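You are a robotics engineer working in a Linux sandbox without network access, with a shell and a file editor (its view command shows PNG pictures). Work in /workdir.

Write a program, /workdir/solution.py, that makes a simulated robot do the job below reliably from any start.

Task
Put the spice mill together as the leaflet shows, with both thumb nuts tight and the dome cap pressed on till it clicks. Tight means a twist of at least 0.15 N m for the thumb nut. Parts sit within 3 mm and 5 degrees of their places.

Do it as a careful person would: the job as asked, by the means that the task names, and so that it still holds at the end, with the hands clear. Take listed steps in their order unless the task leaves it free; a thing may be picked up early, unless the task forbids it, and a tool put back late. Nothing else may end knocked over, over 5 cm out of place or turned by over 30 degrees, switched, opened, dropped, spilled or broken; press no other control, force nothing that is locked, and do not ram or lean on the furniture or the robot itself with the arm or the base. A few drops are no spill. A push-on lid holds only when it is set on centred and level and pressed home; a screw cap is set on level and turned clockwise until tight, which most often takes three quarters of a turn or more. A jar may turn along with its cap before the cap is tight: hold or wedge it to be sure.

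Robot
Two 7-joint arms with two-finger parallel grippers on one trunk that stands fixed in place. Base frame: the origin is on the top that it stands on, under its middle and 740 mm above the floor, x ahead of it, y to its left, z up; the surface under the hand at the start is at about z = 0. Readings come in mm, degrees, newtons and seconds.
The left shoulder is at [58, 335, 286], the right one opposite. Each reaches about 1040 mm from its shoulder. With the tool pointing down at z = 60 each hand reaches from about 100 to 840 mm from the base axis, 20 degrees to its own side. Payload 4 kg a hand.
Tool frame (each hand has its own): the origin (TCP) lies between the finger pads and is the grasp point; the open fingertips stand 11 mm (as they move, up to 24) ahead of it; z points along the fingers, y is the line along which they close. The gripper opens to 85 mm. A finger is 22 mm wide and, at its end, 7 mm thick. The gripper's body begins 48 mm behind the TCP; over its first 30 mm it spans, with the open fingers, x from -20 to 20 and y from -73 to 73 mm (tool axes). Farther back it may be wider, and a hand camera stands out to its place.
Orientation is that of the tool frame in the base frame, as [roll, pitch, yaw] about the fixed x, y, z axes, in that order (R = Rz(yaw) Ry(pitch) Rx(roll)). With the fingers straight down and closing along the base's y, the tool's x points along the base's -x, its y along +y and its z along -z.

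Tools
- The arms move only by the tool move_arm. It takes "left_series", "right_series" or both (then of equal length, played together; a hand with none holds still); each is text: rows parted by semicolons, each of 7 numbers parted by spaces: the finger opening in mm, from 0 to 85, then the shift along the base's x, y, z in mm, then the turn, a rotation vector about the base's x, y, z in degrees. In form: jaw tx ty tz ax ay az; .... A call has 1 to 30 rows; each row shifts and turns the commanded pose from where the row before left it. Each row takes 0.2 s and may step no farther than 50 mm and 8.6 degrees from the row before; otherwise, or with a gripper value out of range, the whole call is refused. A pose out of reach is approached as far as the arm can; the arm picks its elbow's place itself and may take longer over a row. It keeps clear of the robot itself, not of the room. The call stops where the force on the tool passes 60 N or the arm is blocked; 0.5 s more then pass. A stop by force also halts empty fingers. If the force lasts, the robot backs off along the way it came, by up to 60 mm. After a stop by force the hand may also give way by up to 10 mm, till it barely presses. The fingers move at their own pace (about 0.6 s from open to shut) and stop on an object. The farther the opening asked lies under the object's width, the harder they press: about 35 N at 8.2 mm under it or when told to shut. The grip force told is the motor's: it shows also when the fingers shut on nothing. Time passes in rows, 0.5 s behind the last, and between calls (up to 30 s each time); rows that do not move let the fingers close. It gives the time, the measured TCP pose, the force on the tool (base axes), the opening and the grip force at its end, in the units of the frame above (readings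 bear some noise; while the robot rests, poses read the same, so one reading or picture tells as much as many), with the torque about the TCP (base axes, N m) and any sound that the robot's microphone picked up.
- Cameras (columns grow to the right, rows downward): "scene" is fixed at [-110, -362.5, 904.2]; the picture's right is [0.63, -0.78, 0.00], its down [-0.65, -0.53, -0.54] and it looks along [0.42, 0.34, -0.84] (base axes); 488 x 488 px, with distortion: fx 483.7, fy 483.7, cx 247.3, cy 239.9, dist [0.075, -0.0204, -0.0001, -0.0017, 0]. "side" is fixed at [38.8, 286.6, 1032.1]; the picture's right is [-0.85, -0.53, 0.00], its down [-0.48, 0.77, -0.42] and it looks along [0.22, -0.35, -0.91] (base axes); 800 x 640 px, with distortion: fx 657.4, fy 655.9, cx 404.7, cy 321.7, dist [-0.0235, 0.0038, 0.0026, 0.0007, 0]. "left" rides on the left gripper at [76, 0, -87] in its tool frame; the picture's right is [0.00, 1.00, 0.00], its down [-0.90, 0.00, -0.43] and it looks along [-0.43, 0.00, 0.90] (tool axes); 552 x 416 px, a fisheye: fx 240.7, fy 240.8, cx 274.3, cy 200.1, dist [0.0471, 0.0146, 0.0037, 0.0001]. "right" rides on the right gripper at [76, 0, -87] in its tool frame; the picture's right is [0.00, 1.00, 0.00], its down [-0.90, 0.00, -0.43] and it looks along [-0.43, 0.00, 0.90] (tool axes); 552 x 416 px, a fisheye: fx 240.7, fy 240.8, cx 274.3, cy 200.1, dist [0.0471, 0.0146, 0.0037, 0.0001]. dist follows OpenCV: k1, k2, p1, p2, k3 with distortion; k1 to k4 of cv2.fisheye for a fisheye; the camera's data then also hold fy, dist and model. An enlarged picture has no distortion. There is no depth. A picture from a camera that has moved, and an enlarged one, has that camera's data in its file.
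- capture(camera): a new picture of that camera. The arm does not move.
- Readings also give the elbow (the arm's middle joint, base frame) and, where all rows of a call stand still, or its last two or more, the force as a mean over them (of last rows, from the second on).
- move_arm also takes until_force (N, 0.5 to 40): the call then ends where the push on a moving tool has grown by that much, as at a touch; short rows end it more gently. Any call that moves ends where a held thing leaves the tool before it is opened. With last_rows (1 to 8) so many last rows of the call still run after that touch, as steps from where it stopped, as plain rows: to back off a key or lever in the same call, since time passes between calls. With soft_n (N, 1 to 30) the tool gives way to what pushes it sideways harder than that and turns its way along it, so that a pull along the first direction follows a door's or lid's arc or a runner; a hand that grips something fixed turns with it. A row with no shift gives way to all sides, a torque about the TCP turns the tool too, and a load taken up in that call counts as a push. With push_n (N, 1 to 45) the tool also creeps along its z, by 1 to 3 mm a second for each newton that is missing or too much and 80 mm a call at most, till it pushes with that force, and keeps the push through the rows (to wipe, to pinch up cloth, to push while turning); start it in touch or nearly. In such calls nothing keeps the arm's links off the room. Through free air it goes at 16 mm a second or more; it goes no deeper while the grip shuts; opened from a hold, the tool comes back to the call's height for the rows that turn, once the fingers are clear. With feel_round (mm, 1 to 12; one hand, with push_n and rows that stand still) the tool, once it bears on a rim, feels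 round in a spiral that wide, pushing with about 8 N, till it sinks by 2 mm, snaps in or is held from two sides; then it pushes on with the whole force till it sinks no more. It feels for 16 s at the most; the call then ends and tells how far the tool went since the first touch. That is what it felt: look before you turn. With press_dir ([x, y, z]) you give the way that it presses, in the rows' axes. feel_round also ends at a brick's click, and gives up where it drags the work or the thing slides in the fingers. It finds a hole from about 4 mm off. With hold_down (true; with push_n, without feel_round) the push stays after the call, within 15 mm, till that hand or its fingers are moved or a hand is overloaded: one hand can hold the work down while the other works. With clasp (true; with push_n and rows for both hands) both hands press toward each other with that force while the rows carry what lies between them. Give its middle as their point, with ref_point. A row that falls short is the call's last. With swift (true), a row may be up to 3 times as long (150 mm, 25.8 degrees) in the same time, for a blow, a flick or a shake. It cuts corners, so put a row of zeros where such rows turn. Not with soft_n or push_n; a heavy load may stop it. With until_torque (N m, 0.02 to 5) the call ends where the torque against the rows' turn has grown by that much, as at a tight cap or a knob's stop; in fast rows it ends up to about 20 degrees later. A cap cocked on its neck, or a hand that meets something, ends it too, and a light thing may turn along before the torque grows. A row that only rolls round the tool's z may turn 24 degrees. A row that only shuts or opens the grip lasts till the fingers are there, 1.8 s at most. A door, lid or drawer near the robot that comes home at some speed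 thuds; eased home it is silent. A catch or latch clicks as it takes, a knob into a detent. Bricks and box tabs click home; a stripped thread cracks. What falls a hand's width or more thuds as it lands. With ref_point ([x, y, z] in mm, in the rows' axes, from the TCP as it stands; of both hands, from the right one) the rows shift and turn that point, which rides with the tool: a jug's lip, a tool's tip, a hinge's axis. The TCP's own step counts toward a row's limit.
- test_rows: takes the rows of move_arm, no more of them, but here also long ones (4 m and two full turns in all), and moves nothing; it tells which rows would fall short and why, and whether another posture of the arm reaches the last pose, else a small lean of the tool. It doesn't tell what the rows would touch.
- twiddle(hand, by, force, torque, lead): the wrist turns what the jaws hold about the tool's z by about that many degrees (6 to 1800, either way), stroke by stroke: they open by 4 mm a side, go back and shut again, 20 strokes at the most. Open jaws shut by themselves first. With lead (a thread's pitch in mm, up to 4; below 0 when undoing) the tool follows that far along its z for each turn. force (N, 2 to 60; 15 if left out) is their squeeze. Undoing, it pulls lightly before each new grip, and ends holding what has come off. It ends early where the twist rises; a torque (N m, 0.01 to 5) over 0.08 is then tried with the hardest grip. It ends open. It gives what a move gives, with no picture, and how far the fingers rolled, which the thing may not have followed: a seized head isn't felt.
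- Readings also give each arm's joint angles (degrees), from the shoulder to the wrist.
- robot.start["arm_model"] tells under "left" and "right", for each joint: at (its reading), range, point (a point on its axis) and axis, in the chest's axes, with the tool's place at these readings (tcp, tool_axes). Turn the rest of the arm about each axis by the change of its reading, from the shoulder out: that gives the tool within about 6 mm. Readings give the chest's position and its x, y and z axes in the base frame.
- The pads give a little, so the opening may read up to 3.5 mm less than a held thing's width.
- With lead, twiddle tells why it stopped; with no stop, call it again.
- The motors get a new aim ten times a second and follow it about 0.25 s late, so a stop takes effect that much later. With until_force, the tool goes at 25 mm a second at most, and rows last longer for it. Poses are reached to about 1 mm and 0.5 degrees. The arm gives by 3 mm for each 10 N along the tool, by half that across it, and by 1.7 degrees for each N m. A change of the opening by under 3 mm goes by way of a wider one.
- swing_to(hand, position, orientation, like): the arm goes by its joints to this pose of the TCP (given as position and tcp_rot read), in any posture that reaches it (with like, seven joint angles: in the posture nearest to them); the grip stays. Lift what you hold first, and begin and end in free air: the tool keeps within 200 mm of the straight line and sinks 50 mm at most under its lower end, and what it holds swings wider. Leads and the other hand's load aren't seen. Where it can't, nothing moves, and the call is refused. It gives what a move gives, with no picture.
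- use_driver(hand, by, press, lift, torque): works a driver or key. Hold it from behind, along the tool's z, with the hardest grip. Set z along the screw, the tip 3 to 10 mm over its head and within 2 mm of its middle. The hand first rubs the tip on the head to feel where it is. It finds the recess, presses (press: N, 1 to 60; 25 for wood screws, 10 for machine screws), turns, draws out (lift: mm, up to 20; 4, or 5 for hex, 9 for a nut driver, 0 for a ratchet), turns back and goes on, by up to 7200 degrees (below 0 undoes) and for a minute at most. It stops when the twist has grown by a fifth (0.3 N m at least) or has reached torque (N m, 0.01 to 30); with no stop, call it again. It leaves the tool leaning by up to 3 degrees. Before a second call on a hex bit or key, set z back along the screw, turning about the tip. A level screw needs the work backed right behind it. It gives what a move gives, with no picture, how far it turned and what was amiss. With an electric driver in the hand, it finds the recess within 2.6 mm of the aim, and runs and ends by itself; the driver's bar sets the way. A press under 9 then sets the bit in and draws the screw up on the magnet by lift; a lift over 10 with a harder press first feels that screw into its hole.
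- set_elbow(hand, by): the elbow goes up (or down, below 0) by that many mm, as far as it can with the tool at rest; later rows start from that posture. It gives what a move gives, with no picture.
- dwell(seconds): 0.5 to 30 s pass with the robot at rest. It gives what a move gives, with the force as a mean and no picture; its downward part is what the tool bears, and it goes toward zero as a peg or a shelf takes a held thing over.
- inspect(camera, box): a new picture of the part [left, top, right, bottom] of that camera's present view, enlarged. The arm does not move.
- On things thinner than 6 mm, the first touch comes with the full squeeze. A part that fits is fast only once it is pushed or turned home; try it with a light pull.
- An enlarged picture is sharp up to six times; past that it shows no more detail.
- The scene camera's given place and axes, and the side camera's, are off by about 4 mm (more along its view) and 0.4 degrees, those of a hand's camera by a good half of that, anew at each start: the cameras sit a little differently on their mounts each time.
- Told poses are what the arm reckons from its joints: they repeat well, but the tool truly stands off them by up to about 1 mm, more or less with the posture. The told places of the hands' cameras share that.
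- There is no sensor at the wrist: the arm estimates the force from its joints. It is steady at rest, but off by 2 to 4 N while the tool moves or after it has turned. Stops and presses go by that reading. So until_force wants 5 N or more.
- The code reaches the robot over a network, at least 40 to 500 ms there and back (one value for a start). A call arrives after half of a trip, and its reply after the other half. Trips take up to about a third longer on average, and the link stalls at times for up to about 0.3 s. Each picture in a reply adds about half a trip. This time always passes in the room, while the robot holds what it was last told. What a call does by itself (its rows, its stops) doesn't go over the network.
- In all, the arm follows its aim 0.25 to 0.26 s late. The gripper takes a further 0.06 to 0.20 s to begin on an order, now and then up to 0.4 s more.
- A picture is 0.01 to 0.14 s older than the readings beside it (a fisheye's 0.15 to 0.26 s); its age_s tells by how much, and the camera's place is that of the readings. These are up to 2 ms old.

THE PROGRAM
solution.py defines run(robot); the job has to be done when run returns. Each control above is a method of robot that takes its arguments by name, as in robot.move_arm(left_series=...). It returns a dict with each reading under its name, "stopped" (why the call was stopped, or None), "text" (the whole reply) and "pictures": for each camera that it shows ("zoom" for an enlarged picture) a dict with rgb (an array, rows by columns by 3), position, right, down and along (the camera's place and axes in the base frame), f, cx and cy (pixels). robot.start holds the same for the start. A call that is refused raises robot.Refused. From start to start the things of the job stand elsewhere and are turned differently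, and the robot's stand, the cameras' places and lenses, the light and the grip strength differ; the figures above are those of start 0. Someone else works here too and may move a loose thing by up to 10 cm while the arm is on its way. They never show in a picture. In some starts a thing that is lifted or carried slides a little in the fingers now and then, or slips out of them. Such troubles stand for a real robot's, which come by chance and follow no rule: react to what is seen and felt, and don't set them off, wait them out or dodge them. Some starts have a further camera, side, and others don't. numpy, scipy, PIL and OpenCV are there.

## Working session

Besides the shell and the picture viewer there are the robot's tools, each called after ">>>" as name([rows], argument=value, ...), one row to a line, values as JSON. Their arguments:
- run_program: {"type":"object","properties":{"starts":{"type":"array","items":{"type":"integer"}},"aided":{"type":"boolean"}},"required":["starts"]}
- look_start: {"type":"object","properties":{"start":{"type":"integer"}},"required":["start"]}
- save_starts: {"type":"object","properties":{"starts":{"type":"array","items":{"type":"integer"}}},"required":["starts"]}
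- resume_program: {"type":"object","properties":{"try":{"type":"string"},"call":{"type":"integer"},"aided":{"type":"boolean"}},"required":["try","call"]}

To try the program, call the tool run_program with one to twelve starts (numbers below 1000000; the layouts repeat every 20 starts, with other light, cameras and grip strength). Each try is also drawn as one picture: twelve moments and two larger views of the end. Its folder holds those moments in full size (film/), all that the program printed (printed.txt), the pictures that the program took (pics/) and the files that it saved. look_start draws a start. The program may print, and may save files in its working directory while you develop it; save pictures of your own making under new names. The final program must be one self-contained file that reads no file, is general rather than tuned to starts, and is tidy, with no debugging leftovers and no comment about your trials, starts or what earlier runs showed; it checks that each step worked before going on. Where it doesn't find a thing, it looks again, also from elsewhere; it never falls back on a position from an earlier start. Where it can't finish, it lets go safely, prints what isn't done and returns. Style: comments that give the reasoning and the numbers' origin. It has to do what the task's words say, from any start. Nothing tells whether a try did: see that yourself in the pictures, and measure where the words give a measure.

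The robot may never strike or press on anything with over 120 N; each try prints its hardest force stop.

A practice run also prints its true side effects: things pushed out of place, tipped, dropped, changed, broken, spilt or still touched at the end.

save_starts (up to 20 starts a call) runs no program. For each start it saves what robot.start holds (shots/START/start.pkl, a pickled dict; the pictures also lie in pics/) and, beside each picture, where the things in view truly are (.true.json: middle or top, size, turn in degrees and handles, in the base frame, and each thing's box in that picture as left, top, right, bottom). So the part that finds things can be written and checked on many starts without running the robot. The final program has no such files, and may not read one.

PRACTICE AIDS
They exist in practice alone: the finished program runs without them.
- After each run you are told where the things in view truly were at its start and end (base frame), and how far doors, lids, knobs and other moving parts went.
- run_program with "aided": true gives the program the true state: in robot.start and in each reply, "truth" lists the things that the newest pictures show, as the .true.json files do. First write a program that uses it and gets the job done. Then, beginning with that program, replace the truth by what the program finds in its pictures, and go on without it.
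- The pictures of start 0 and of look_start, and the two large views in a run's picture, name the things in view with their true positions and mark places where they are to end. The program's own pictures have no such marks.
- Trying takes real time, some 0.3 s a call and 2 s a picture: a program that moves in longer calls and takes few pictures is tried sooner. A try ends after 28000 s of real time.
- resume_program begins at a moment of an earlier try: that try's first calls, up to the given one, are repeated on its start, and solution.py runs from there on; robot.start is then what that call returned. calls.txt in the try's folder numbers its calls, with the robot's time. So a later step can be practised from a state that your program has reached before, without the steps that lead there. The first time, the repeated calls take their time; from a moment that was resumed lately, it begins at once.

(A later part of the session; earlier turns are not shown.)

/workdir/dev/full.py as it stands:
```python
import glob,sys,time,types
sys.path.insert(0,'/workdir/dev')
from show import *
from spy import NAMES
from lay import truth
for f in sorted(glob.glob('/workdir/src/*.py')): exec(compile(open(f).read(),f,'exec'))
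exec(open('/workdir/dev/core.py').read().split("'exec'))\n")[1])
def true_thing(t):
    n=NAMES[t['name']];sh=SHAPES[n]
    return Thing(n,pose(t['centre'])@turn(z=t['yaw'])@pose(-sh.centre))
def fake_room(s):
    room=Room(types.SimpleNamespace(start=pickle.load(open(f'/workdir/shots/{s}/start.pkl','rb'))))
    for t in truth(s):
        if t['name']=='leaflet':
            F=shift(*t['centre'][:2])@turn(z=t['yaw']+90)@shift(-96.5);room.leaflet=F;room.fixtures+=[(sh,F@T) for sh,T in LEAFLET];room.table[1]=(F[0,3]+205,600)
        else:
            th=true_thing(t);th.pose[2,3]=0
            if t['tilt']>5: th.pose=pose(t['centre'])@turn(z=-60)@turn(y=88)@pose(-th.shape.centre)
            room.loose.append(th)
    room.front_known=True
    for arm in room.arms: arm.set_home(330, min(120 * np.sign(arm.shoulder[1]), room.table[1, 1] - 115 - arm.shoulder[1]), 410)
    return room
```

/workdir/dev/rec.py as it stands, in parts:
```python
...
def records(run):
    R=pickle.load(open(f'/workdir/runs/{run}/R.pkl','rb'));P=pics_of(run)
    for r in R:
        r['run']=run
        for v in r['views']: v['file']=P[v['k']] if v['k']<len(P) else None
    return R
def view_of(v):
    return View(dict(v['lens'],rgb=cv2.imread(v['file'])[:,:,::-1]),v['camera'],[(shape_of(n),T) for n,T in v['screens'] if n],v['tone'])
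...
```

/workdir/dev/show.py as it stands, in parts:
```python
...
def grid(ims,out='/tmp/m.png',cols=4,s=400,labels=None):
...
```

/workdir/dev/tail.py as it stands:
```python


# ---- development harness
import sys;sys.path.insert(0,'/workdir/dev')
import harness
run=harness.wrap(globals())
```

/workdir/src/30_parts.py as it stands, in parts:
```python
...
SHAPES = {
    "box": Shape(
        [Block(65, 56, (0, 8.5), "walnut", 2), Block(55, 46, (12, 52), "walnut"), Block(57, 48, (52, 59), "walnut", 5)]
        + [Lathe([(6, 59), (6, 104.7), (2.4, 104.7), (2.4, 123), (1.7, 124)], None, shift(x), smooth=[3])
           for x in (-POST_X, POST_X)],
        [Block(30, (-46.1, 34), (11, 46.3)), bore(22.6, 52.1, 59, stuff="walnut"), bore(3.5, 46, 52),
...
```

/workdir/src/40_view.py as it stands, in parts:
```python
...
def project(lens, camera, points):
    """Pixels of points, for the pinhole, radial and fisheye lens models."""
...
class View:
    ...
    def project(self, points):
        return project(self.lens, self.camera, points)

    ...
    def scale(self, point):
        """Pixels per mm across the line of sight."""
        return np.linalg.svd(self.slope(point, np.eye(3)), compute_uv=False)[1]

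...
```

>>> run_program(starts=[0,3,5,7,14,18], aided=true)

```text
start 0: the program ran to its end; ended at 3672 s after 1661 calls; force stops 0; side effects: none; picture: runs/035_start0/film.png
truly, at the start (base frame, mm): wooden mill box middle [262.0, 78.0, 62.0], turned 2.0 degrees; little mill drawer middle [218.0, -286.0, 18.0], turned 75.0 degrees; grinding ring middle [407.0, 9.0, 10.0], turned -85.0 degrees; grinding spindle middle [347.0, 276.0, 54.0], turned 31.0 degrees; brass hopper middle [237.0, 269.0, 22.0], turned 103.0 degrees; bearing bridge middle [269.0, 397.0, 5.0], turned 127.0 degrees; steel collar middle [309.0, -108.0, 11.0], turned 176.0 degrees; mill crank middle [3.0, -130.0, 19.0], turned -142.0 degrees; thumb nut middle [196.0, -145.0, 7.0], turned -150.0 degrees; thumb nut middle [348.0, -186.0, 7.0], turned -176.0 degrees; dome cap middle [345.0, -242.0, 9.0], turned -140.0 degrees; leaflet middle [579.0, 40.0, 133.0], turned -90.0 degrees; spindle holder middle [340.0, 200.0, 8.0], turned -90.0 degrees
truly, at the end (base frame, mm): wooden mill box middle [262.0, 78.0, 62.0], turned 2.0 degrees; little mill drawer middle [416.0, -84.0, 18.0], turned -139.0 degrees; grinding ring middle [200.0, -60.0, 10.0], turned -83.0 degrees; grinding spindle middle [292.0, -173.0, 8.0], turned 106.0 degrees; brass hopper middle [312.0, -33.0, 29.0], turned 104.0 degrees; bearing bridge middle [331.0, -28.0, 5.0], turned -91.0 degrees; steel collar middle [311.0, -38.0, 8.0], turned 13.0 degrees; mill crank middle [486.0, -184.0, 11.0], turned -96.0 degrees; thumb nut middle [193.0, -204.0, 11.0], turned -101.0 degrees; thumb nut middle [421.0, -247.0, 7.0], turned 142.0 degrees; dome cap middle [206.0, -155.0, 9.0], turned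 -2.0 degrees; leaflet middle [579.0, 40.0, 133.0], turned -90.0 degrees; spindle holder middle [340.0, 200.0, 8.0], turned -90.0 degrees
o juggle collar: the collar is nowhere to be seen.
Trying to juggle collar: the collar is nowhere to be seen.
Trying to juggle collar: the collar is nowhere to be seen.
Trying to juggle collar: the collar is nowhere to be seen.
Trying to juggle collar: the collar is nowhere to be seen.
Trying to juggle collar: the collar is nowhere to be seen.
Trying to juggle collar: the collar is nowhere to be seen.
Trying to juggle collar: the collar is nowhere to be seen.
Trying to juggle bridge: the bridge can't be gripped where it lies.
Trying to juggle bridge: the bridge can't be gripped where it lies.
Trying to juggle bridge: the bridge can't be gripped where it lies.
Trying to juggle bridge: the bridge can't be gripped where it lies.
Trying to juggle bridge: the bridge can't be gripped where it lies.
Trying to juggle bridge: the bridge can't be gripped where it lies.
Trying to juggle bridge: the bridge can't be gripped where it lies.
Trying to juggle bridge: the bridge can't be gripped where it lies.
Trying to juggle bridge: the bridge can't be gripped where it lies.
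Trying to juggle bridge: the bridge can't be gripped where it lies.
Trying to juggle hopper: the hopper can't be gripped where it lies.
Trying to juggle hopper: the hopper can't be gripped where it lies.
Trying to juggle hopper: the hopper can't be gripped where it lies.
Trying to juggle hopper: the hopper can't be gripped where it lies.
Trying to juggle hopper: the hopper can't be gripped where it lies.
Trying to juggle hopper: the hopper can't be gripped where it lies.
Trying to juggle hopper: the hopper can't be gripped where it lies.
Trying to juggle hopper: the hopper can't be gripped where it lies.
Trying to juggle hopper: the hopper can't be gripped where it lies.
Trying to juggle hopper: the hopper can't be gripped where it lies.
Trying to juggle drawer: the drawer wasn't between the fingers.
Trying to juggle drawer: the drawer can't be gripped where it lies.
Trying to juggle drawer: the drawer can't be gripped where it lies.
Trying to juggle drawer: the drawer can't be gripped where it lies.
Trying to juggle drawer: the drawer can't be gripped where it lies.
Trying to juggle drawer: the drawer can't be gripped where it lies.
Trying to juggle drawer: the drawer can't be gripped where it lies.
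Trying to juggle drawer: the drawer can't be gripped where it lies.
Trying to juggle drawer: the drawer can't be gripped where it lies.
Trying to juggle drawer: the drawer can't be gripped where it lies.

start 3: the program did not end by itself; ended at 13894 s after 4003 calls; force stops 0; side effects: none; picture: runs/035_start3/film.png
truly, at the start (base frame, mm): wooden mill box middle [228.0, 67.0, 62.0], turned 109.0 degrees; little mill drawer middle [78.0, 156.0, 18.0], turned 18.0 degrees; grinding ring middle [91.0, -40.0, 10.0], turned -40.0 degrees; grinding spindle middle [260.0, -58.0, 54.0], turned -106.0 degrees; brass hopper middle [153.0, 269.0, 22.0], turned -96.0 degrees; bearing bridge middle [389.0, 347.0, 5.0], turned 100.0 degrees; steel collar middle [337.0, -112.0, 11.0], turned -38.0 degrees; mill crank middle [278.0, -171.0, 19.0], turned 29.0 degrees; thumb nut middle [196.0, -297.0, 7.0], turned -136.0 degrees; thumb nut middle [298.0, -276.0, 7.0], turned 85.0 degrees; dome cap middle [428.0, -207.0, 9.0], turned -68.0 degrees; leaflet middle [529.0, 90.0, 133.0], turned -90.0 degrees; spindle holder middle [290.0, 250.0, 8.0], turned -90.0 degrees
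truly, at the end (base frame, mm): wooden mill box middle [228.0, 67.0, 62.0], turned 109.0 degrees; little mill drawer middle [78.0, 156.0, 18.0], turned 18.0 degrees; grinding ring middle [199.0, -150.0, 10.0], turned -69.0 degrees; grinding spindle middle [260.0, -58.0, 54.0], turned -106.0 degrees; brass hopper middle [153.0, 269.0, 22.0], turned -96.0 degrees; bearing bridge middle [247.0, -278.0, 9.0], turned 147.0 degrees; steel collar middle [435.0, -215.0, 8.0], turned 160.0 degrees; mill crank middle [347.0, -259.0, 19.0], turned 107.0 degrees; thumb nut middle [196.0, -297.0, 7.0], turned -136.0 degrees; thumb nut middle [322.0, -352.0, 7.0], turned 2.0 degrees; dome cap middle [461.0, -164.0, 9.0], turned -34.0 degrees
The mill is put together.

start 5: the program ran to its end; ended at 2649 s after 1027 calls; force stops 0; side effects: none; picture: runs/035_start5/film.png
truly, at the start (base frame, mm): wooden mill box middle [192.0, 103.0, 62.0], turned -15.0 degrees; little mill drawer middle [434.0, -253.0, 18.0], turned -68.0 degrees; grinding ring middle [256.0, 258.0, 10.0], turned 179.0 degrees; grinding spindle middle [479.0, 485.0, 54.0], turned 126.0 degrees; brass hopper middle [279.0, 334.0, 22.0], turned -18.0 degrees; bearing bridge middle [313.0, 454.0, 5.0], turned -179.0 degrees; steel collar middle [439.0, -35.0, 11.0], turned -101.0 degrees; mill crank middle [396.0, 120.0, 19.0], turned 172.0 degrees; thumb nut middle [386.0, -174.0, 7.0], turned 172.0 degrees; thumb nut middle [337.0, 44.0, 7.0], turned 69.0 degrees; dome cap middle [149.0, -208.0, 9.0], turned 2.0 degrees; leaflet middle [620.0, 12.0, 133.0], turned -89.0 degrees; spindle holder middle [390.0, 250.0, 8.0], turned -90.0 degrees
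truly, at the end (base frame, mm): wooden mill box middle [192.0, 103.0, 62.0], turned -15.0 degrees; little mill drawer middle [249.0, 235.0, 16.0], turned 61.0 degrees; grinding ring middle [408.0, 87.0, 10.0], turned 149.0 degrees; grinding spindle middle [230.0, -176.0, 8.0], turned 15.0 degrees; brass hopper middle [336.0, 104.0, 22.0], turned -148.0 degrees; bearing bridge middle [380.0, -240.0, 5.0], turned -165.0 degrees; steel collar middle [416.0, -46.0, 8.0], turned -90.0 degrees; mill crank middle [368.0, -310.0, 19.0], turned 107.0 degrees; thumb nut middle [319.0, -150.0, 7.0], turned -37.0 degrees; thumb nut middle [310.0, 47.0, 7.0], turned 142.0 degrees; dome cap middle [222.0, -81.0, 9.0], turned 45.0 degrees; leaflet middle [620.0, 12.0, 133.0], turned -89.0 degrees; spindle holder middle [390.0, 250.0, 8.0], turned -90.0 degrees
The mill is put together.
Trying to juggle hopper: the hopper isn't where it was.
Trying to juggle hopper: the right arm didn't get there: out of reach.
Trying to juggle cap: the cap can't be gripped where it lies.
Trying to juggle cap: the cap can't be gripped where it lies.
Trying to juggle cap: the cap can't be gripped where it lies.
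Trying to juggle cap: the cap can't be gripped where it lies.
Trying to juggle cap: the cap can't be gripped where it lies.
Trying to juggle cap: the cap can't be gripped where it lies.
Trying to juggle cap: the cap can't be gripped where it lies.
Trying to juggle cap: the cap can't be gripped where it lies.
Trying to juggle cap: the cap can't be gripped where it lies.
Trying to juggle cap: the cap can't be gripped where it lies.
Trying to juggle collar: the collar is nowhere to be seen.
Trying to juggle collar: the collar is nowhere to be seen.
Trying to juggle collar: the collar is nowhere to be seen.
Trying to juggle collar: the collar is nowhere to be seen.
Trying to juggle drawer: the drawer isn't where it was.
Trying to juggle drawer: the drawer wasn't between the fingers.
Trying to juggle drawer: the drawer wasn't between the fingers.
Trying to juggle drawer: the drawer wasn't between the fingers.
Trying to juggle drawer: the drawer wasn't between the fingers.
Trying to juggle drawer: the drawer wasn't between the fingers.
Trying to juggle drawer: the drawer wasn't between the fingers.
Trying to juggle drawer: the drawer wasn't between the fingers.
Trying to juggle drawer: the drawer wasn't between the fingers.
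Trying to juggle drawer: the drawer wasn't between the fingers.

start 7: the program ran to its end; ended at 4064 s after 1577 calls; force stops 0; side effects: none; picture: runs/035_start7/film.png
truly, at the start (base frame, mm): wooden mill box middle [297.0, 27.0, 62.0], turned 8.0 degrees; little mill drawer middle [291.0, -133.0, 18.0], turned -88.0 degrees; grinding ring middle [117.0, 224.0, 10.0], turned -24.0 degrees; grinding spindle middle [242.0, 134.0, 54.0], turned 151.0 degrees; brass hopper middle [265.0, 252.0, 22.0], turned 76.0 degrees; bearing bridge middle [534.0, 270.0, 5.0], turned -156.0 degrees; steel collar middle [408.0, -71.0, 11.0], turned 77.0 degrees; mill crank middle [451.0, -146.0, 19.0], turned -121.0 degrees; thumb nut middle [431.0, -424.0, 7.0], turned 111.0 degrees; thumb nut middle [317.0, -235.0, 7.0], turned 154.0 degrees; dome cap middle [224.0, -229.0, 9.0], turned 95.0 degrees; spindle holder middle [390.0, 150.0, 8.0], turned -90.0 degrees; leaflet middle [608.0, -24.0, 133.0], turned -87.0 degrees
truly, at the end (base frame, mm): wooden mill box middle [297.0, 27.0, 62.0], turned 8.0 degrees; little mill drawer middle [231.0, -179.0, 18.0], turned 14.0 degrees; grinding ring middle [440.0, 271.0, 10.0], turned 32.0 degrees; grinding spindle middle [303.0, 262.0, 9.0], turned -151.0 degrees; brass hopper middle [334.0, 281.0, 22.0], turned 3.0 degrees; bearing bridge middle [290.0, 211.0, 5.0], turned 150.0 degrees; steel collar middle [416.0, -80.0, 8.0], turned -36.0 degrees; mill crank middle [250.0, 127.0, 11.0], turned 16.0 degrees; thumb nut middle [419.0, -228.0, 7.0], turned -29.0 degrees; thumb nut middle [222.0, -278.0, 7.0], turned 122.0 degrees; dome cap middle [462.0, -125.0, 9.0], turned 71.0 degrees
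The mill is put together.
Trying to juggle cap: the cap isn't where it was.
Trying to juggle cap: the cap isn't where it was.
Trying to juggle cap: the cap isn't where it was.
Trying to juggle cap: the cap isn't where it was.
Trying to juggle cap: the cap isn't where it was.
Trying to juggle collar: the collar is nowhere to be seen.
Trying to juggle collar: the collar is nowhere to be seen.
Trying to juggle collar: the collar is nowhere to be seen.
Trying to juggle collar: the collar is nowhere to be seen.
Trying to juggle collar: the collar is nowhere to be seen.
Trying to juggle collar: the collar isn't where it was.
Trying to juggle spindle: the spindle slipped out of the fingers.
Trying to juggle spindle: the spindle can't be gripped where it lies.
Trying to juggle spindle: the spindle can't be gripped where it lies.
Trying to juggle spindle: the spindle can't be gripped where it lies.
Trying to juggle spindle: the spindle can't be gripped where it lies.
Trying to juggle spindle: the spindle can't be gripped where it lies.
Trying to juggle spindle: the spindle can't be gripped where it lies.
Trying to juggle spindle: the spindle can't be gripped where it lies.
Trying to juggle spindle: the spindle can't be gripped where it lies.
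Trying to juggle spindle: the spindle can't be gripped where it lies.
Trying to juggle cap: the cap was in the fingers' way.
Trying to juggle collar: the collar is nowhere to be seen.
Trying to juggle collar: the collar is nowhere to be seen.
Trying to juggle collar: the collar is nowhere to be seen.
Trying to juggle collar: the collar is nowhere to be seen.
Trying to juggle collar: the collar is nowhere to be seen.
Trying to juggle collar: the collar is nowhere to be seen.
Trying to juggle collar: the collar is nowhere to be seen.
Trying to juggle collar: the collar is nowhere to be seen.
Trying to juggle collar: the collar is nowhere to be seen.
Trying to juggle collar: the collar is nowhere to be seen.

start 14: the program ran to its end; ended at 2972 s after 1172 calls; force stops 0; side effects: none; picture: runs/035_start14/film.png
truly, at the start (base frame, mm): wooden mill box middle [347.0, -22.0, 62.0], turned -106.0 degrees; little mill drawer middle [194.0, -304.0, 18.0], turned 164.0 degrees; grinding ring middle [431.0, 333.0, 10.0], turned -158.0 degrees; grinding spindle middle [222.0, 226.0, 54.0], turned -176.0 degrees; brass hopper middle [229.0, 315.0, 22.0], turned -168.0 degrees; bearing bridge middle [440.0, 203.0, 5.0], turned 109.0 degrees; steel collar middle [99.0, -87.0, 11.0], turned -16.0 degrees; mill crank middle [361.0, -326.0, 19.0], turned 124.0 degrees; thumb nut middle [225.0, -91.0, 7.0], turned 1.0 degrees; thumb nut middle [336.0, -164.0, 7.0], turned -30.0 degrees; dome cap middle [50.0, -95.0, 9.0], turned 130.0 degrees; leaflet middle [567.0, -83.0, 133.0], turned -91.0 degrees; spindle holder middle [340.0, 150.0, 8.0], turned -90.0 degrees
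truly, at the end (base frame, mm): 
The mill is put together.
Trying to juggle cap: the cap slipped out of the fingers.
Trying to juggle cap: the cap slipped out of the fingers.
Trying to juggle collar: the collar is nowhere to be seen.
Trying to juggle collar: the collar is nowhere to be seen.
Trying to juggle collar: the collar is nowhere to be seen.
Trying to juggle collar: the collar is nowhere to be seen.
Trying to juggle collar: the collar is nowhere to be seen.
Trying to juggle collar: the collar is nowhere to be seen.
Trying to juggle collar: the collar is nowhere to be seen.
Trying to juggle collar: the collar is nowhere to be seen.
Trying to juggle collar: the collar is nowhere to be seen.
Trying to juggle collar: the collar is nowhere to be seen.
Trying to juggle hopper: the hopper wasn't between the fingers.
Trying to juggle hopper: the hopper isn't where it was.

start 18: the program ran to its end; ended at 2346 s after 974 calls; force stops 0; side effects: none; picture: runs/035_start18/film.png
truly, at the start (base frame, mm): wooden mill box middle [377.0, 104.0, 62.0], turned -90.0 degrees; little mill drawer middle [145.0, -178.0, 18.0], turned -108.0 degrees; grinding ring middle [288.0, 302.0, 10.0], turned 0.0 degrees; grinding spindle middle [384.0, 208.0, 54.0], turned -108.0 degrees; brass hopper middle [252.0, 221.0, 22.0], turned -117.0 degrees; bearing bridge middle [523.0, 443.0, 5.0], turned -28.0 degrees; steel collar middle [477.0, 110.0, 11.0], turned -148.0 degrees; mill crank middle [170.0, -2.0, 19.0], turned -165.0 degrees; thumb nut middle [127.0, -64.0, 7.0], turned -172.0 degrees; thumb nut middle [338.0, -213.0, 7.0], turned -101.0 degrees; dome cap middle [457.0, 1.0, 9.0], turned 125.0 degrees; leaflet middle [616.0, 109.0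, 133.0], turned -88.0 degrees; spindle holder middle [390.0, 300.0, 8.0], turned -90.0 degrees
truly, at the end (base frame, mm): wooden mill box middle [377.0, 104.0, 62.0], turned -90.0 degrees; little mill drawer middle [240.0, -215.0, 18.0], turned -180.0 degrees; grinding ring middle [230.0, 60.0, 10.0], turned -15.0 degrees; grinding spindle middle [200.0, 150.0, 54.0], turned -40.0 degrees; brass hopper middle [230.0, 60.0, 22.0], turned -105.0 degrees; bearing bridge middle [381.0, -61.0, 5.0], turned -45.0 degrees; steel collar middle [290.0, -91.0, 11.0], turned -62.0 degrees; mill crank middle [380.0, -179.0, 19.0], turned -150.0 degrees; thumb nut middle [201.0, -61.0, 7.0], turned -106.0 degrees; thumb nut middle [403.0, -256.0, 7.0], turned -85.0 degrees; dome cap middle [201.0, -62.0, 23.0], turned 38.0 degrees; spindle holder middle [390.0, 300.0, 8.0], turned -90.0 degrees; leaflet middle [616.0, 109.0, 133.0], turned -88.0 degrees
The mill is put together.
Trying to juggle collar: the collar slipped out of the fingers.
Trying to juggle collar: the collar isn't where it was.
Trying to juggle cap: the cap wasn't between the fingers.
Trying to juggle cap: the cap is nowhere to be seen.
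Trying to juggle cap: the cap wasn't between the fingers.
Trying to juggle cap: the cap is nowhere to be seen.
Trying to juggle cap: the cap wasn't between the fingers.
Trying to juggle cap: the cap is nowhere to be seen.
Trying to juggle cap: the cap wasn't between the fingers.
Trying to juggle cap: the cap is nowhere to be seen.
Trying to juggle cap: the cap wasn't between the fingers.
Trying to juggle cap: the cap is nowhere to be seen.
```

```bash
cd /workdir; df -h /workdir | tail -1; grep -E "^STEP|^HELD" runs/035_start3/log.txt | tail -5; sed -n '/STEP juggle ring/,$p' runs/035_start3/log.txt | sed 's/| q.*//' | cut -c1-140 | head -30; tail -6 runs/035_start3/log.txt | cut -c1-140; cat dev/spy.py
```

```text
/dev/vda        252G  5.8G   76G   8% /
STEP juggle crank call 90
HELD crank err[-0.9  0.3 -1.2] yaw29 tilt0 thinks tilt 1
STEP juggle bridge call 105
HELD bridge err[ 0.2 -0.7 -1. ] yaw100 tilt0 thinks tilt 0
STEP juggle ring call 121
STEP juggle ring call 121
  PLAN ring [ 90.97 -40.57  10.1 ] None 0.4s
  PLAN ring [ 90.97 -40.57  10.1 ] ('left', np.float64(3.6), 'tilt', 10, 'grip', np.int64(0)) 0.6s
122 mo l  t272 59.7,-13,198.8 -179.9,0,-44.9 F-1.6,-1.6,1 Mz0.04 w85.1/0  
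123 mo l until_force=12.0 t275 60.3,-13.8,157 -179.9,0,-44.8 F-0.8,0.6,0.2 Mz-0.1 w85.1/0  
124 inspect {'camera': 'left', 'box': [228, 81, 320, 173]}
  REC look_down_at ring 0.74 [-0.14  1.45 -0.  ] err[-0.2  0.9  0.1] yaw-40 tilt0
125 mo l  t277 91.9,-42.3,200.6 180,9.9,-45.1 F0.3,-0.1,0.1 Mz0.02 w54.4/0  
126 mo l until_force=12.0 t283 92.4,-41.7,58.4 180,9.9,-45 F0.1,-0.1,0.8 Mz-0.05 w54.4/0  
127 inspect {'camera': 'left', 'box': [226, 155, 325, 253]}
  FIT look_again_at ring 1 0.83 [ 0.26 -0.42 -0.  ] [-0.  0.  0.] err[0.1 0.5 0.1] yaw-40 tilt0
  FIT look_again_at ring 2 0.79 [-0.33  0.39 -0.72] [ 0.  0. -0.] err[-0.2  0.9 -0.6] yaw-40 tilt0
128 mo l  t284 92.3,-41.9,58.7 180,9.9,-45 F0.1,0.1,0.6 Mz0.03 w54.4/0  
129 mo l until_force=9.0 t286 91.4,-41.6,30.4 180,9.9,-45 F0.3,0.4,-0.6 Mz-0.04 w54.4/0  
130 mo l  t288 91.4,-41.7,30.6 -179.9,9.9,-45 F0,1.2,-1.3 Mz0.05 w43.5/22  
131 mo l  t289 91.4,-41.8,66.2 -179.9,9.9,-45 F1.1,-0.2,-3.1 Mz-0.07 w43.5/23  
> set_down
132 mo l until_force=12.0 t296 199.2,-151.6,44 -179.8,10.2,-74.9 F-0.7,1.5,0 Mz0.11 w43.5/23  
133 mo l until_force=6.0 t298 199.4,-151.6,32.6 -179.8,10.2,-74.9 F0.2,-0.1,-2.8 Mz-0.13 w43.5/23  
134 mo l  t300 199.4,-151.7,32.8 -179.8,10.1,-74.9 F0.2,0.4,-1.8 Mz-0.15 w54.4/0  
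135 mo l  t302 199.8,-151.9,112.4 -179.8,10.1,-74.9 F-0.4,0.7,-3.6 Mz-0.05 w54.4/0  
> survey ring
136 mo l  t305 199.2,-149.5,320.7 179.8,-0.1,-59.9 F0.8,1.1,-1.3 Mz-0.12 w85.1/0  
137 capture {'camera': 'left'}
138 inspect {'camera': 'left', 'box': [228, 91, 320, 183]}
  ID [ 197.5 -147.5] 32.5 True 0.74 ring 0 0.5s err[-0.7 -0.1  0.1] yaw-69 tilt0
139 inspect {'camera': 'left', 'box': [242, 8, 334, 100]}
  ID [ 248.75 -280.  ] 53.75 True 0.82 nut 0 3.4s err[-0.3 -0.7  0.1] yaw-136 tilt0
140 inspect {'camera': 'left', 'box': [242, 8, 334, 100]}
  ID [ 248.75 -280.  ] 53.75 True 0.83 nut 0 3.2s err[-0.4 -0.7  0.1] yaw-136 tilt0
  ID [ 248.75 -280.  ] 53.75 True 0.83 nut 0 2.9s err[-0.4 -0.7  0.1] yaw-136 tilt0
4001 inspect {'camera': 'left', 'box': [242, 8, 334, 100]}
  ID [ 248.75 -280.  ] 53.75 True 0.83 nut 0 3.1s err[-0.4 -0.8  0.1] yaw-136 tilt0
4002 inspect {'camera': 'left', 'box': [242, 8, 334, 100]}
  ID [ 248.75 -280.  ] 53.75 True 0.83 nut 0 3.1s err[-0.4 -0.8  0.1] yaw-136 tilt0
4003 inspect {'camera': 'left', 'box': [242, 8, 334, 100]}
import pickle,time,re
import numpy as np
def log(*a):
    with open('log.txt','a') as f: print(*a,file=f)
NAMES={'wooden mill box':'box','little mill drawer':'drawer','grinding ring':'ring','grinding spindle':'spindle','brass hopper':'hopper','bearing bridge':'bridge','steel collar':'collar','mill crank':'crank','thumb nut':'nut','dome cap':'cap','spindle holder':'holder'}
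np.set_printoptions(precision=2,suppress=True,linewidth=200)
class Spy:
    """logs every call of the robot"""
    def __init__(s,robot): s._r=robot;s.start=robot.start;s.Refused=robot.Refused;s.n=0;s.last=robot.start;s.truth=robot.start.get('truth');s.pics={}
    def save(s): pickle.dump(dict(start=s.start,pics=s.pics),open('D.pkl','wb'))
    def __getattr__(s,name):
        def call(**k):
            s.n+=1
            try: r=getattr(s._r,name)(**k)
            except s.Refused as e: log(s.n,name,'REFUSED',e);raise
            s.truth=r.get('truth',s.truth)
            if name in('inspect','capture'): log(s.n,name,k);s.pics[s.n]=None;return r
            s.last=r
            if name=='dwell': return r
            if name=='test_rows': log(s.n,name,r['text']);return r
            sides=[k['hand']] if 'hand' in k else [h for h in('left','right') if h+'_series' in k] or ['left','right']
            o={a:b for a,b in k.items() if not a.endswith('series') and a not in('hand','like','position','orientation')}
            ex=[l for l in r['text'].split('\n') if not l.startswith(('t:','left_','right_','chest','left joints allow','right joints allow','stops so far','hardest press of'))]
            for h in sides:
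                f=lambda v:','.join(f'{x:g}' for x in v)
                log(s.n,name[:2],h[0],' '.join(f'{a}={b}' for a,b in o.items()),'t%.0f'%r['t'],f(r[h+'_position']),f(r[h+'_tcp_rot']),'F'+f(r[h+'_wrist_force']),'Mz%g'%r[h+'_moment'][2],'w%g/%.0f'%(r[h+'_grip_width'],r[h+'_grip_force']),' / '.join(ex).replace('the force on the tool changed by as much as was asked','FORCE').replace("the commanded pose now lies on the row's",'..'),'| q',f([round(x) for x in r[h+'_joint angles']]))
            return r
        return call
```

```bash
cd /workdir; rm -rf runs/035_start3/pics; for s in 0 5 7 14 18; do echo == $s; grep -E "^STEP jug|^HELD|^> set_down|^PRINT" runs/035_start$s/log.txt | sed 's/STEP juggle \(.*\) call \(.*\)/\n\1@\2/; s/> set_down/sd/; s/HELD [a-z]* /OK /; s/PRINT Trying to juggle [a-z]*: the [a-z]* \(.\{12\}\).*/<\1>/; s/yaw[-0-9]* //; s/thinks tilt /~/' | tr '\n' ' ' | sed 's/  \([a-z]*@\)/\n\1/g' | sed 's/  */ /g' | cut -c1-130; echo; done
```

```text
== 0
PRINT The mill is put together.
nut@46 OK err[-0.5 -0.3 0.3] tilt1 ~1
cap@62 <isn't where >
cap@68 OK err[-0.2 -0.3 -0.2] tilt0 ~0
collar@86 OK err[-0.7 0.2 -1. ] tilt0 ~0
crank@100 OK err[ 0.5 0.6 -1.2] tilt0 ~1
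bridge@113 sd OK err[-0.6 0.3 -0.8] tilt6 ~5
ring@151 OK err[ 1. -0.5 -0.4] tilt0 ~0
hopper@166 OK err[ 0.3 -0.5 -0.4] tilt0 ~0
drawer@178 OK err[0.1 0.2 1.5] tilt0 ~2
spindle@193 OK err[-0.7 0.4 -1.3] tilt0 ~0
nut@205 OK err[-0.6 -0.4 0. ] tilt0 ~0
nut@216 OK err[ 0.6 -0.2 0.2] tilt0 ~0
cap@231 sd sd OK err[-0.9 1.2 -0.7] tilt0 ~0
collar@297 <is nowhere t>
collar@328 <is nowhere t>
collar@377 <is nowhere t>
collar@430 <is nowhere t>
collar@483 <is nowhere t>
collar@536 <is nowhere t>
collar@589 <is nowhere t>
collar@642 <is nowhere t>
collar@695 <is nowhere t>
collar@748 <is nowhere t>
crank@801 OK err[ 1.1 0.1 -0.4] tilt0 ~1
bridge@813 <can't be gri>
bridge@815 <can't be gri>
bridge@815 <can't be gri>
bridge@815 <can't be gri>
bridge@815 <can't be gri>
bridge@815 <can't be gri>
bridge@815 <can't be gri>
bridge@815 <can't be gri>
bridge@815 <can't be gri>
bridge@815 <can't be gri>
ring@815 OK err[ 0.1 -0.2 -0.1] tilt0 ~0 sd
hopper@838 <can't be gri>
hopper@840 <can't be gri>
hopper@840 <can't be gri>
hopper@840 <can't be gri>
hopper@840 <can't be gri>
hopper@840 <can't be gri>
hopper@840 <can't be gri>
hopper@840 <can't be gri>
hopper@840 <can't be gri>
hopper@840 <can't be gri>
drawer@840 sd <wasn't betwe>
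drawer@874 sd sd sd sd sd <can't be gri>
drawer@963 sd sd sd sd sd <can't be gri>
drawer@1050 sd sd sd sd sd <can't be gri>
drawer@1137 sd sd sd sd sd <can't be gri>
drawer@1224 sd sd sd sd sd <can't be gri>
drawer@1311 sd sd sd sd sd <can't be gri>
drawer@1398 sd sd sd sd sd <can't be gri>
drawer@1485 sd sd sd sd sd <can't be gri>
drawer@1572 sd sd sd sd sd <can't be gri> 

== 5
PRINT The mill is put together.
nut@47 OK err[0.3 0.3 0.1] tilt1 ~0
cap@62 OK err[-1.1 -0.3 0.4] tilt0 ~0
collar@78 OK err[ 0.5 -0.2 0.3] tilt0 ~0
crank@92 OK err[ 0.5 0.1 -0.4] tilt0 ~2
bridge@104 OK err[ 0. -0.3 -0.6] tilt0 ~0
ring@119 OK err[ 0.4 -0.3 -0.6] tilt0 ~0
hopper@134 <isn't where > <arm didn't g>
hopper@141 OK err[ 0.8 -0.1 -0.6] tilt0 ~0
drawer@164 OK err[ 0.2 -0.1 1.3] tilt0 ~3
spindle@176 OK err[-0. -0.9 -1. ] tilt0 ~0
nut@191 OK err[ 0.2 -0.4 0.3] tilt1 ~0
nut@206 sd OK err[ 0.5 0.2 -0.6] tilt1 ~0
cap@248 <can't be gri>
cap@253 <can't be gri>
cap@253 <can't be gri>
cap@253 <can't be gri>
cap@253 <can't be gri>
cap@253 <can't be gri>
cap@253 <can't be gri>
cap@253 <can't be gri>
cap@253 <can't be gri>
cap@253 <can't be gri>
collar@253 <is nowhere t>
collar@314 <is nowhere t>
collar@387 <is nowhere t>
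collar@448 <is nowhere t>
collar@516 sd OK err[ 0.4 -0.1 0.4] tilt180 ~0
crank@578 sd OK err[-0.8 -0.4 -0.6] tilt0 ~1
bridge@612 OK err[ 0.6 0.5 -0.6] tilt180 ~0 sd
ring@630 OK err[ 0.1 -0.4 0.1] tilt0 ~1 sd
hopper@644 OK err[-0.6 -0.9 -0.6] tilt0 ~0 sd
drawer@658 sd sd <isn't where >
drawer@714 sd <wasn't betwe>
drawer@757 <wasn't betwe>
drawer@771 <wasn't betwe>
drawer@787 <wasn't betwe>
drawer@801 <wasn't betwe>
drawer@837 <wasn't betwe>
drawer@850 sd <wasn't betwe>
drawer@893 <wasn't betwe>
drawer@915 <wasn't betwe>
spindle@933 sd OK err[-1.9 -0.9 -4.8] tilt97 ~101 sd
nut@974 sd sd OK err[0.4 0.6 1. ] tilt1 ~0 

== 7
PRINT The mill is put together.
nut@44 OK err[ 0.1 -0.8 0.9] tilt1 ~0
cap@60 OK err[-0.1 -0.2 0.7] tilt0 ~0
collar@71 OK err[ 0.2 0.5 -0.5] tilt0 ~0
crank@85 OK err[ 0.3 1.3 -1.3] tilt0 ~1
bridge@97 OK err[ 0.4 -0.5 0.4] tilt0 ~0
ring@112 OK err[-0.8 -0.1 -1.3] tilt0 ~0
hopper@126 OK err[ 0.1 -0.5 -2.4] tilt0 ~0
drawer@138 OK err[0.5 0.4 0.7] tilt0 ~2
spindle@150 OK err[ 0.1 -0.1 -0.9] tilt0 ~0
nut@162 OK err[ 0.9 0.4 -1. ] tilt0 ~0
nut@175 OK err[0.5 0.7 0.3] tilt0 ~0
cap@195 <isn't where >
cap@215 <isn't where >
cap@234 <isn't where >
cap@256 <isn't where >
cap@279 <isn't where >
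cap@303 sd sd OK err[-0. -0.1 0.6] tilt0 ~0
collar@384 <is nowhere t>
collar@431 <is nowhere t>
collar@481 <is nowhere t>
collar@531 <is nowhere t>
collar@584 <is nowhere t>
collar@637 sd <isn't where >
collar@696 OK err[0. 0.3 0.2] tilt0 ~0
crank@713 sd OK err[ 0.1 0.8 -1.9] tilt0 ~1
bridge@747 OK err[ 0.3 -0.6 0. ] tilt0 ~0 sd
ring@765 OK err[-0.5 -0.2 -0.2] tilt0 ~1 sd
hopper@778 OK err[ 0.2 -0.4 -0.7] tilt0 ~1 sd
drawer@792 sd OK err[ 0.4 -0.3 0.1] tilt0 ~2 sd
spindle@826 sd <slipped out >
spindle@842 <can't be gri>
spindle@860 <can't be gri>
spindle@860 <can't be gri>
spindle@860 <can't be gri>
spindle@860 <can't be gri>
spindle@860 <can't be gri>
spindle@860 <can't be gri>
spindle@860 <can't be gri>
spindle@860 <can't be gri>
nut@860 OK err[ 0.6 -0.1 -0.3] tilt1 ~0
cap@873 sd <was in the f>
cap@904 sd OK err[ 0.5 0.2 -0.7] tilt0 ~0
collar@947 <is nowhere t>
collar@987 <is nowhere t>
collar@1035 <is nowhere t>
collar@1104 <is nowhere t>
collar@1169 <is nowhere t>
collar@1235 <is nowhere t>
collar@1294 <is nowhere t>
collar@1366 <is nowhere t>
collar@1433 <is nowhere t>
collar@1505 <is nowhere t> 

== 14
PRINT The mill is put together.
nut@46 OK err[-0.4 -0.6 1. ] tilt0 ~0
cap@61 OK err[-0.7 -0.2 0.5] tilt0 ~0 <slipped out >
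cap@73 OK err[ 0.1 -0.1 0.2] tilt0 ~1
collar@89 OK err[ 0.3 -0.1 -0.1] tilt0 ~0
crank@100 OK err[ 0.6 -0.5 -1.7] tilt0 ~2
bridge@114 OK err[-0.2 -0. -0.1] tilt0 ~0
ring@127 OK err[-0.2 0.3 -0.4] tilt0 ~1
hopper@142 OK err[ 0.5 -0.6 -0.9] tilt0 ~1
drawer@156 OK err[-0.5 -0.1 2. ] tilt0 ~1
spindle@171 OK err[ 0.6 -0.8 -0.6] tilt0 ~0
nut@187 OK err[ 0.8 -1. 1. ] tilt1 ~0
nut@202 sd sd sd OK err[-0. -0.6 0.7] tilt1 ~0
cap@279 OK err[ 0.4 -0.9 -0.8] tilt1 ~0 <slipped out >
cap@294 OK err[ 0.8 -0.8 -0.9] tilt0 ~0
collar@314 <is nowhere t>
collar@388 <is nowhere t>
collar@439 <is nowhere t>
collar@502 <is nowhere t>
collar@562 <is nowhere t>
collar@627 <is nowhere t>
collar@683 <is nowhere t>
collar@742 <is nowhere t>
collar@799 <is nowhere t>
collar@854 <is nowhere t>
crank@919 sd OK err[-0.4 0.3 0.2] tilt0 ~1
bridge@955 OK err[ 1.6 -0.6 -1.3] tilt180 ~0 sd
ring@973 OK ~1 sd
hopper@993 sd sd <wasn't betwe>
hopper@1042 sd sd <isn't where >
hopper@1117 sd sd OK ~1 sd 

== 18
PRINT The mill is put together.
nut@49 OK err[-0.4 0.1 0.3] tilt0 ~0
cap@63 OK err[-0.1 -0.2 0.4] tilt0 ~0
collar@75 <slipped out >
collar@87 sd <isn't where >
collar@127 OK err[ 0.2 -0.5 0.7] tilt180 ~0
crank@142 OK err[-0.1 -0.2 -1. ] tilt0 ~1
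bridge@156 OK err[-0.6 0.1 -0.9] tilt0 ~0
ring@172 OK err[-0.2 0.3 0.3] tilt0 ~1
hopper@187 OK err[-0.2 0.5 -0.7] tilt0 ~0
drawer@198 OK err[0.1 0.1 0.3] tilt0 ~2
spindle@214 OK err[-0.4 -0.3 -0.4] tilt0 ~0
nut@226 OK err[ 0.5 -0.6 0.4] tilt1 ~1
nut@239 sd OK err[ 0.3 -0.2 0.6] tilt1 ~0
cap@277 OK err[-0.5 -0.3 -0. ] tilt0 ~0
collar@289 sd OK err[-0.8 -0. 0.1] tilt180 ~0
crank@343 sd sd OK err[-0.2 -0.4 -0.9] tilt0 ~1
bridge@401 OK err[-0.1 0. -1. ] tilt0 ~1 sd
ring@417 OK err[-0.3 0.3 -0.3] tilt0 ~0 sd
hopper@434 OK err[-0.2 -0.2 -0.6] tilt0 ~0 sd
drawer@448 OK err[-0.7 0.1 1.4] tilt0 ~2 sd
spindle@465 OK err[-0.4 0.8 -1.2] tilt0 ~1 sd
nut@483 OK err[-0.4 -0.4 1. ] tilt1 ~0
cap@497 sd sd OK err[ 0.4 -0.3 -0.4] tilt0 ~0
collar@566 OK err[-0.2 -0.1 0.3] tilt0 ~1 sd
crank@582 sd OK err[-0.4 -0.3 -2. ] tilt0 ~1 sd
nut@619 sd sd OK err[-0.3 0.2 0.6] tilt1 ~0 sd
cap@666 sd <wasn't betwe>
cap@706 <is nowhere t>
cap@744 <wasn't betwe>
cap@760 <is nowhere t>
cap@800 <wasn't betwe>
cap@816 <is nowhere t>
cap@858 <wasn't betwe>
cap@874 <is nowhere t>
cap@918 <wasn't betwe>
cap@934 <is nowhere t> 
```

```bash
cd /workdir/dev; cat > near.py <<'E'
# identify records whose reach holds a true part of that name
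from rec import *
def near(runs,names):
    for d in sorted(sum((glob.glob(f'/workdir/runs/{r}') for r in runs),[])):
        run=os.path.basename(d)
        if not os.path.exists(d+'/R.pkl'): continue
        for r in records(run):
            if r['f']!='id' or not r['truth'] or r['who']!='scan': continue
            for t in r['truth']:
                if NAMES.get(t['name']) in names and NAMES[t['name']] in r['names'] and np.abs(np.array(t['centre'][:2])-r['spot'][:2]).max()<r['reach']-5: yield r,t
if __name__=='__main__':
    ims=[];lab=[];cnt=collections.Counter()
    for r,t in near(sys.argv[1].split(','),sys.argv[2].split(',')):
        key=(r['run'],tuple(np.array(t['centre'])//30));cnt[key]+=1
        if t['tilt']>5 and cnt[key]<=3:
            v=view_of(r['views'][0]);c=v.project(np.array(t['centre']));h=v.scale(np.array(t['centre']))*SHAPES[NAMES[t['name']]].radius*1.7
            ims.append(cv2.getRectSubPix(np.ascontiguousarray(v.rgb),(int(2*h),int(2*h)),tuple(c)));lab.append(f"{r['run'][9:]}:{r['views'][0]['n']} {r['name']} {r['r'][1]:.2f} t{t['tilt']}")
    print(len(ims),cnt.values());grid(ims[:32],s=220,labels=lab[:32],cols=8)
E
python near.py '035*' collar
```

```text
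24 dict_values([1, 1, 5, 2, 76, 1, 2, 1, 4, 6, 1, 26, 13, 55, 46, 1, 1])
```

View /tmp/m.png

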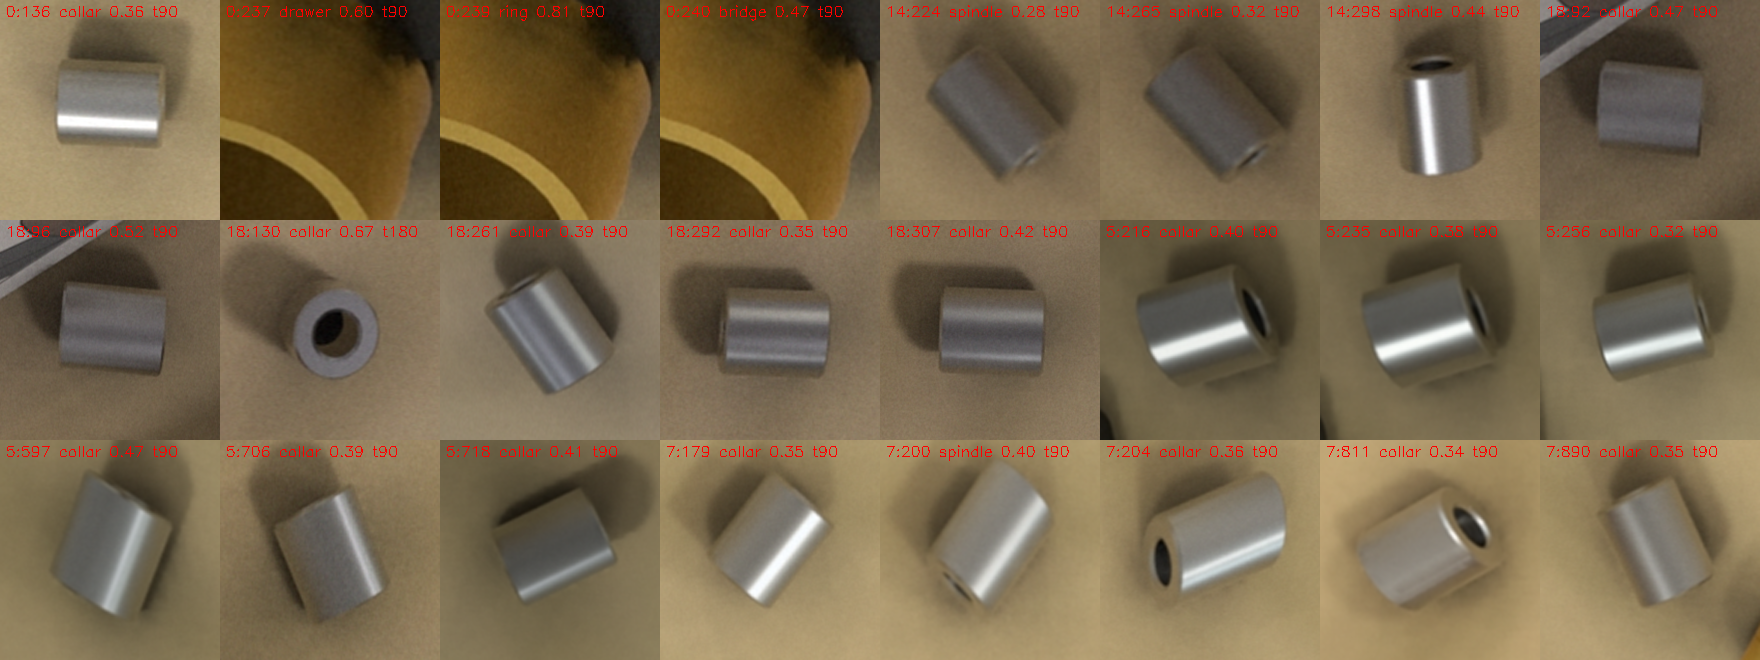

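```bash
cd /workdir; ls; wc -l src/*.py; cat mk.sh; cat dev/spy.py; cat dev/mode.txt
```

```text
dev
lg.sh
lv.sh
lx.sh
mk.sh
mont.py
pics
runs
shots
solution.py
src
start0
   97 src/10_geom.py
  164 src/20_shapes.py
  129 src/30_parts.py
  259 src/40_view.py
  169 src/50_arm.py
  212 src/60_room.py
  193 src/70_survey.py
  140 src/80_plan.py
  182 src/85_hands.py
  342 src/90_job.py
 1887 total
#!/bin/sh
cd /workdir; if [ "$1" = final ]; then cat src/*.py > solution.py; else cat src/*.py dev/tail.py > solution.py; fi; python -c "import solution"
import pickle,time,re
import numpy as np
def log(*a):
    with open('log.txt','a') as f: print(*a,file=f)
NAMES={'wooden mill box':'box','little mill drawer':'drawer','grinding ring':'ring','grinding spindle':'spindle','brass hopper':'hopper','bearing bridge':'bridge','steel collar':'collar','mill crank':'crank','thumb nut':'nut','dome cap':'cap','spindle holder':'holder'}
np.set_printoptions(precision=2,suppress=True,linewidth=200)
class Spy:
    """logs every call of the robot"""
    def __init__(s,robot): s._r=robot;s.start=robot.start;s.Refused=robot.Refused;s.n=0;s.last=robot.start;s.truth=robot.start.get('truth');s.pics={}
    def save(s): pickle.dump(dict(start=s.start,pics=s.pics),open('D.pkl','wb'))
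    def __getattr__(s,name):
        def call(**k):
            s.n+=1
            try: r=getattr(s._r,name)(**k)
            except s.Refused as e: log(s.n,name,'REFUSED',e);raise
            s.truth=r.get('truth',s.truth)
            if name in('inspect','capture'): log(s.n,name,k);s.pics[s.n]=None;return r
            s.last=r
            if name=='dwell': return r
            if name=='test_rows': log(s.n,name,r['text']);return r
            sides=[k['hand']] if 'hand' in k else [h for h in('left','right') if h+'_series' in k] or ['left','right']
            o={a:b for a,b in k.items() if not a.endswith('series') and a not in('hand','like','position','orientation')}
            ex=[l for l in r['text'].split('\n') if not l.startswith(('t:','left_','right_','chest','left joints allow','right joints allow','stops so far','hardest press of'))]
            for h in sides:
                f=lambda v:','.join(f'{x:g}' for x in v)
                log(s.n,name[:2],h[0],' '.join(f'{a}={b}' for a,b in o.items()),'t%.0f'%r['t'],f(r[h+'_position']),f(r[h+'_tcp_rot']),'F'+f(r[h+'_wrist_force']),'Mz%g'%r[h+'_moment'][2],'w%g/%.0f'%(r[h+'_grip_width'],r[h+'_grip_force']),' / '.join(ex).replace('the force on the tool changed by as much as was asked','FORCE').replace("the commanded pose now lies on the row's",'..'),'| q',f([round(x) for x in r[h+'_joint angles']]))
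            return r
        return call
/workdir/dev/juggle.py
```

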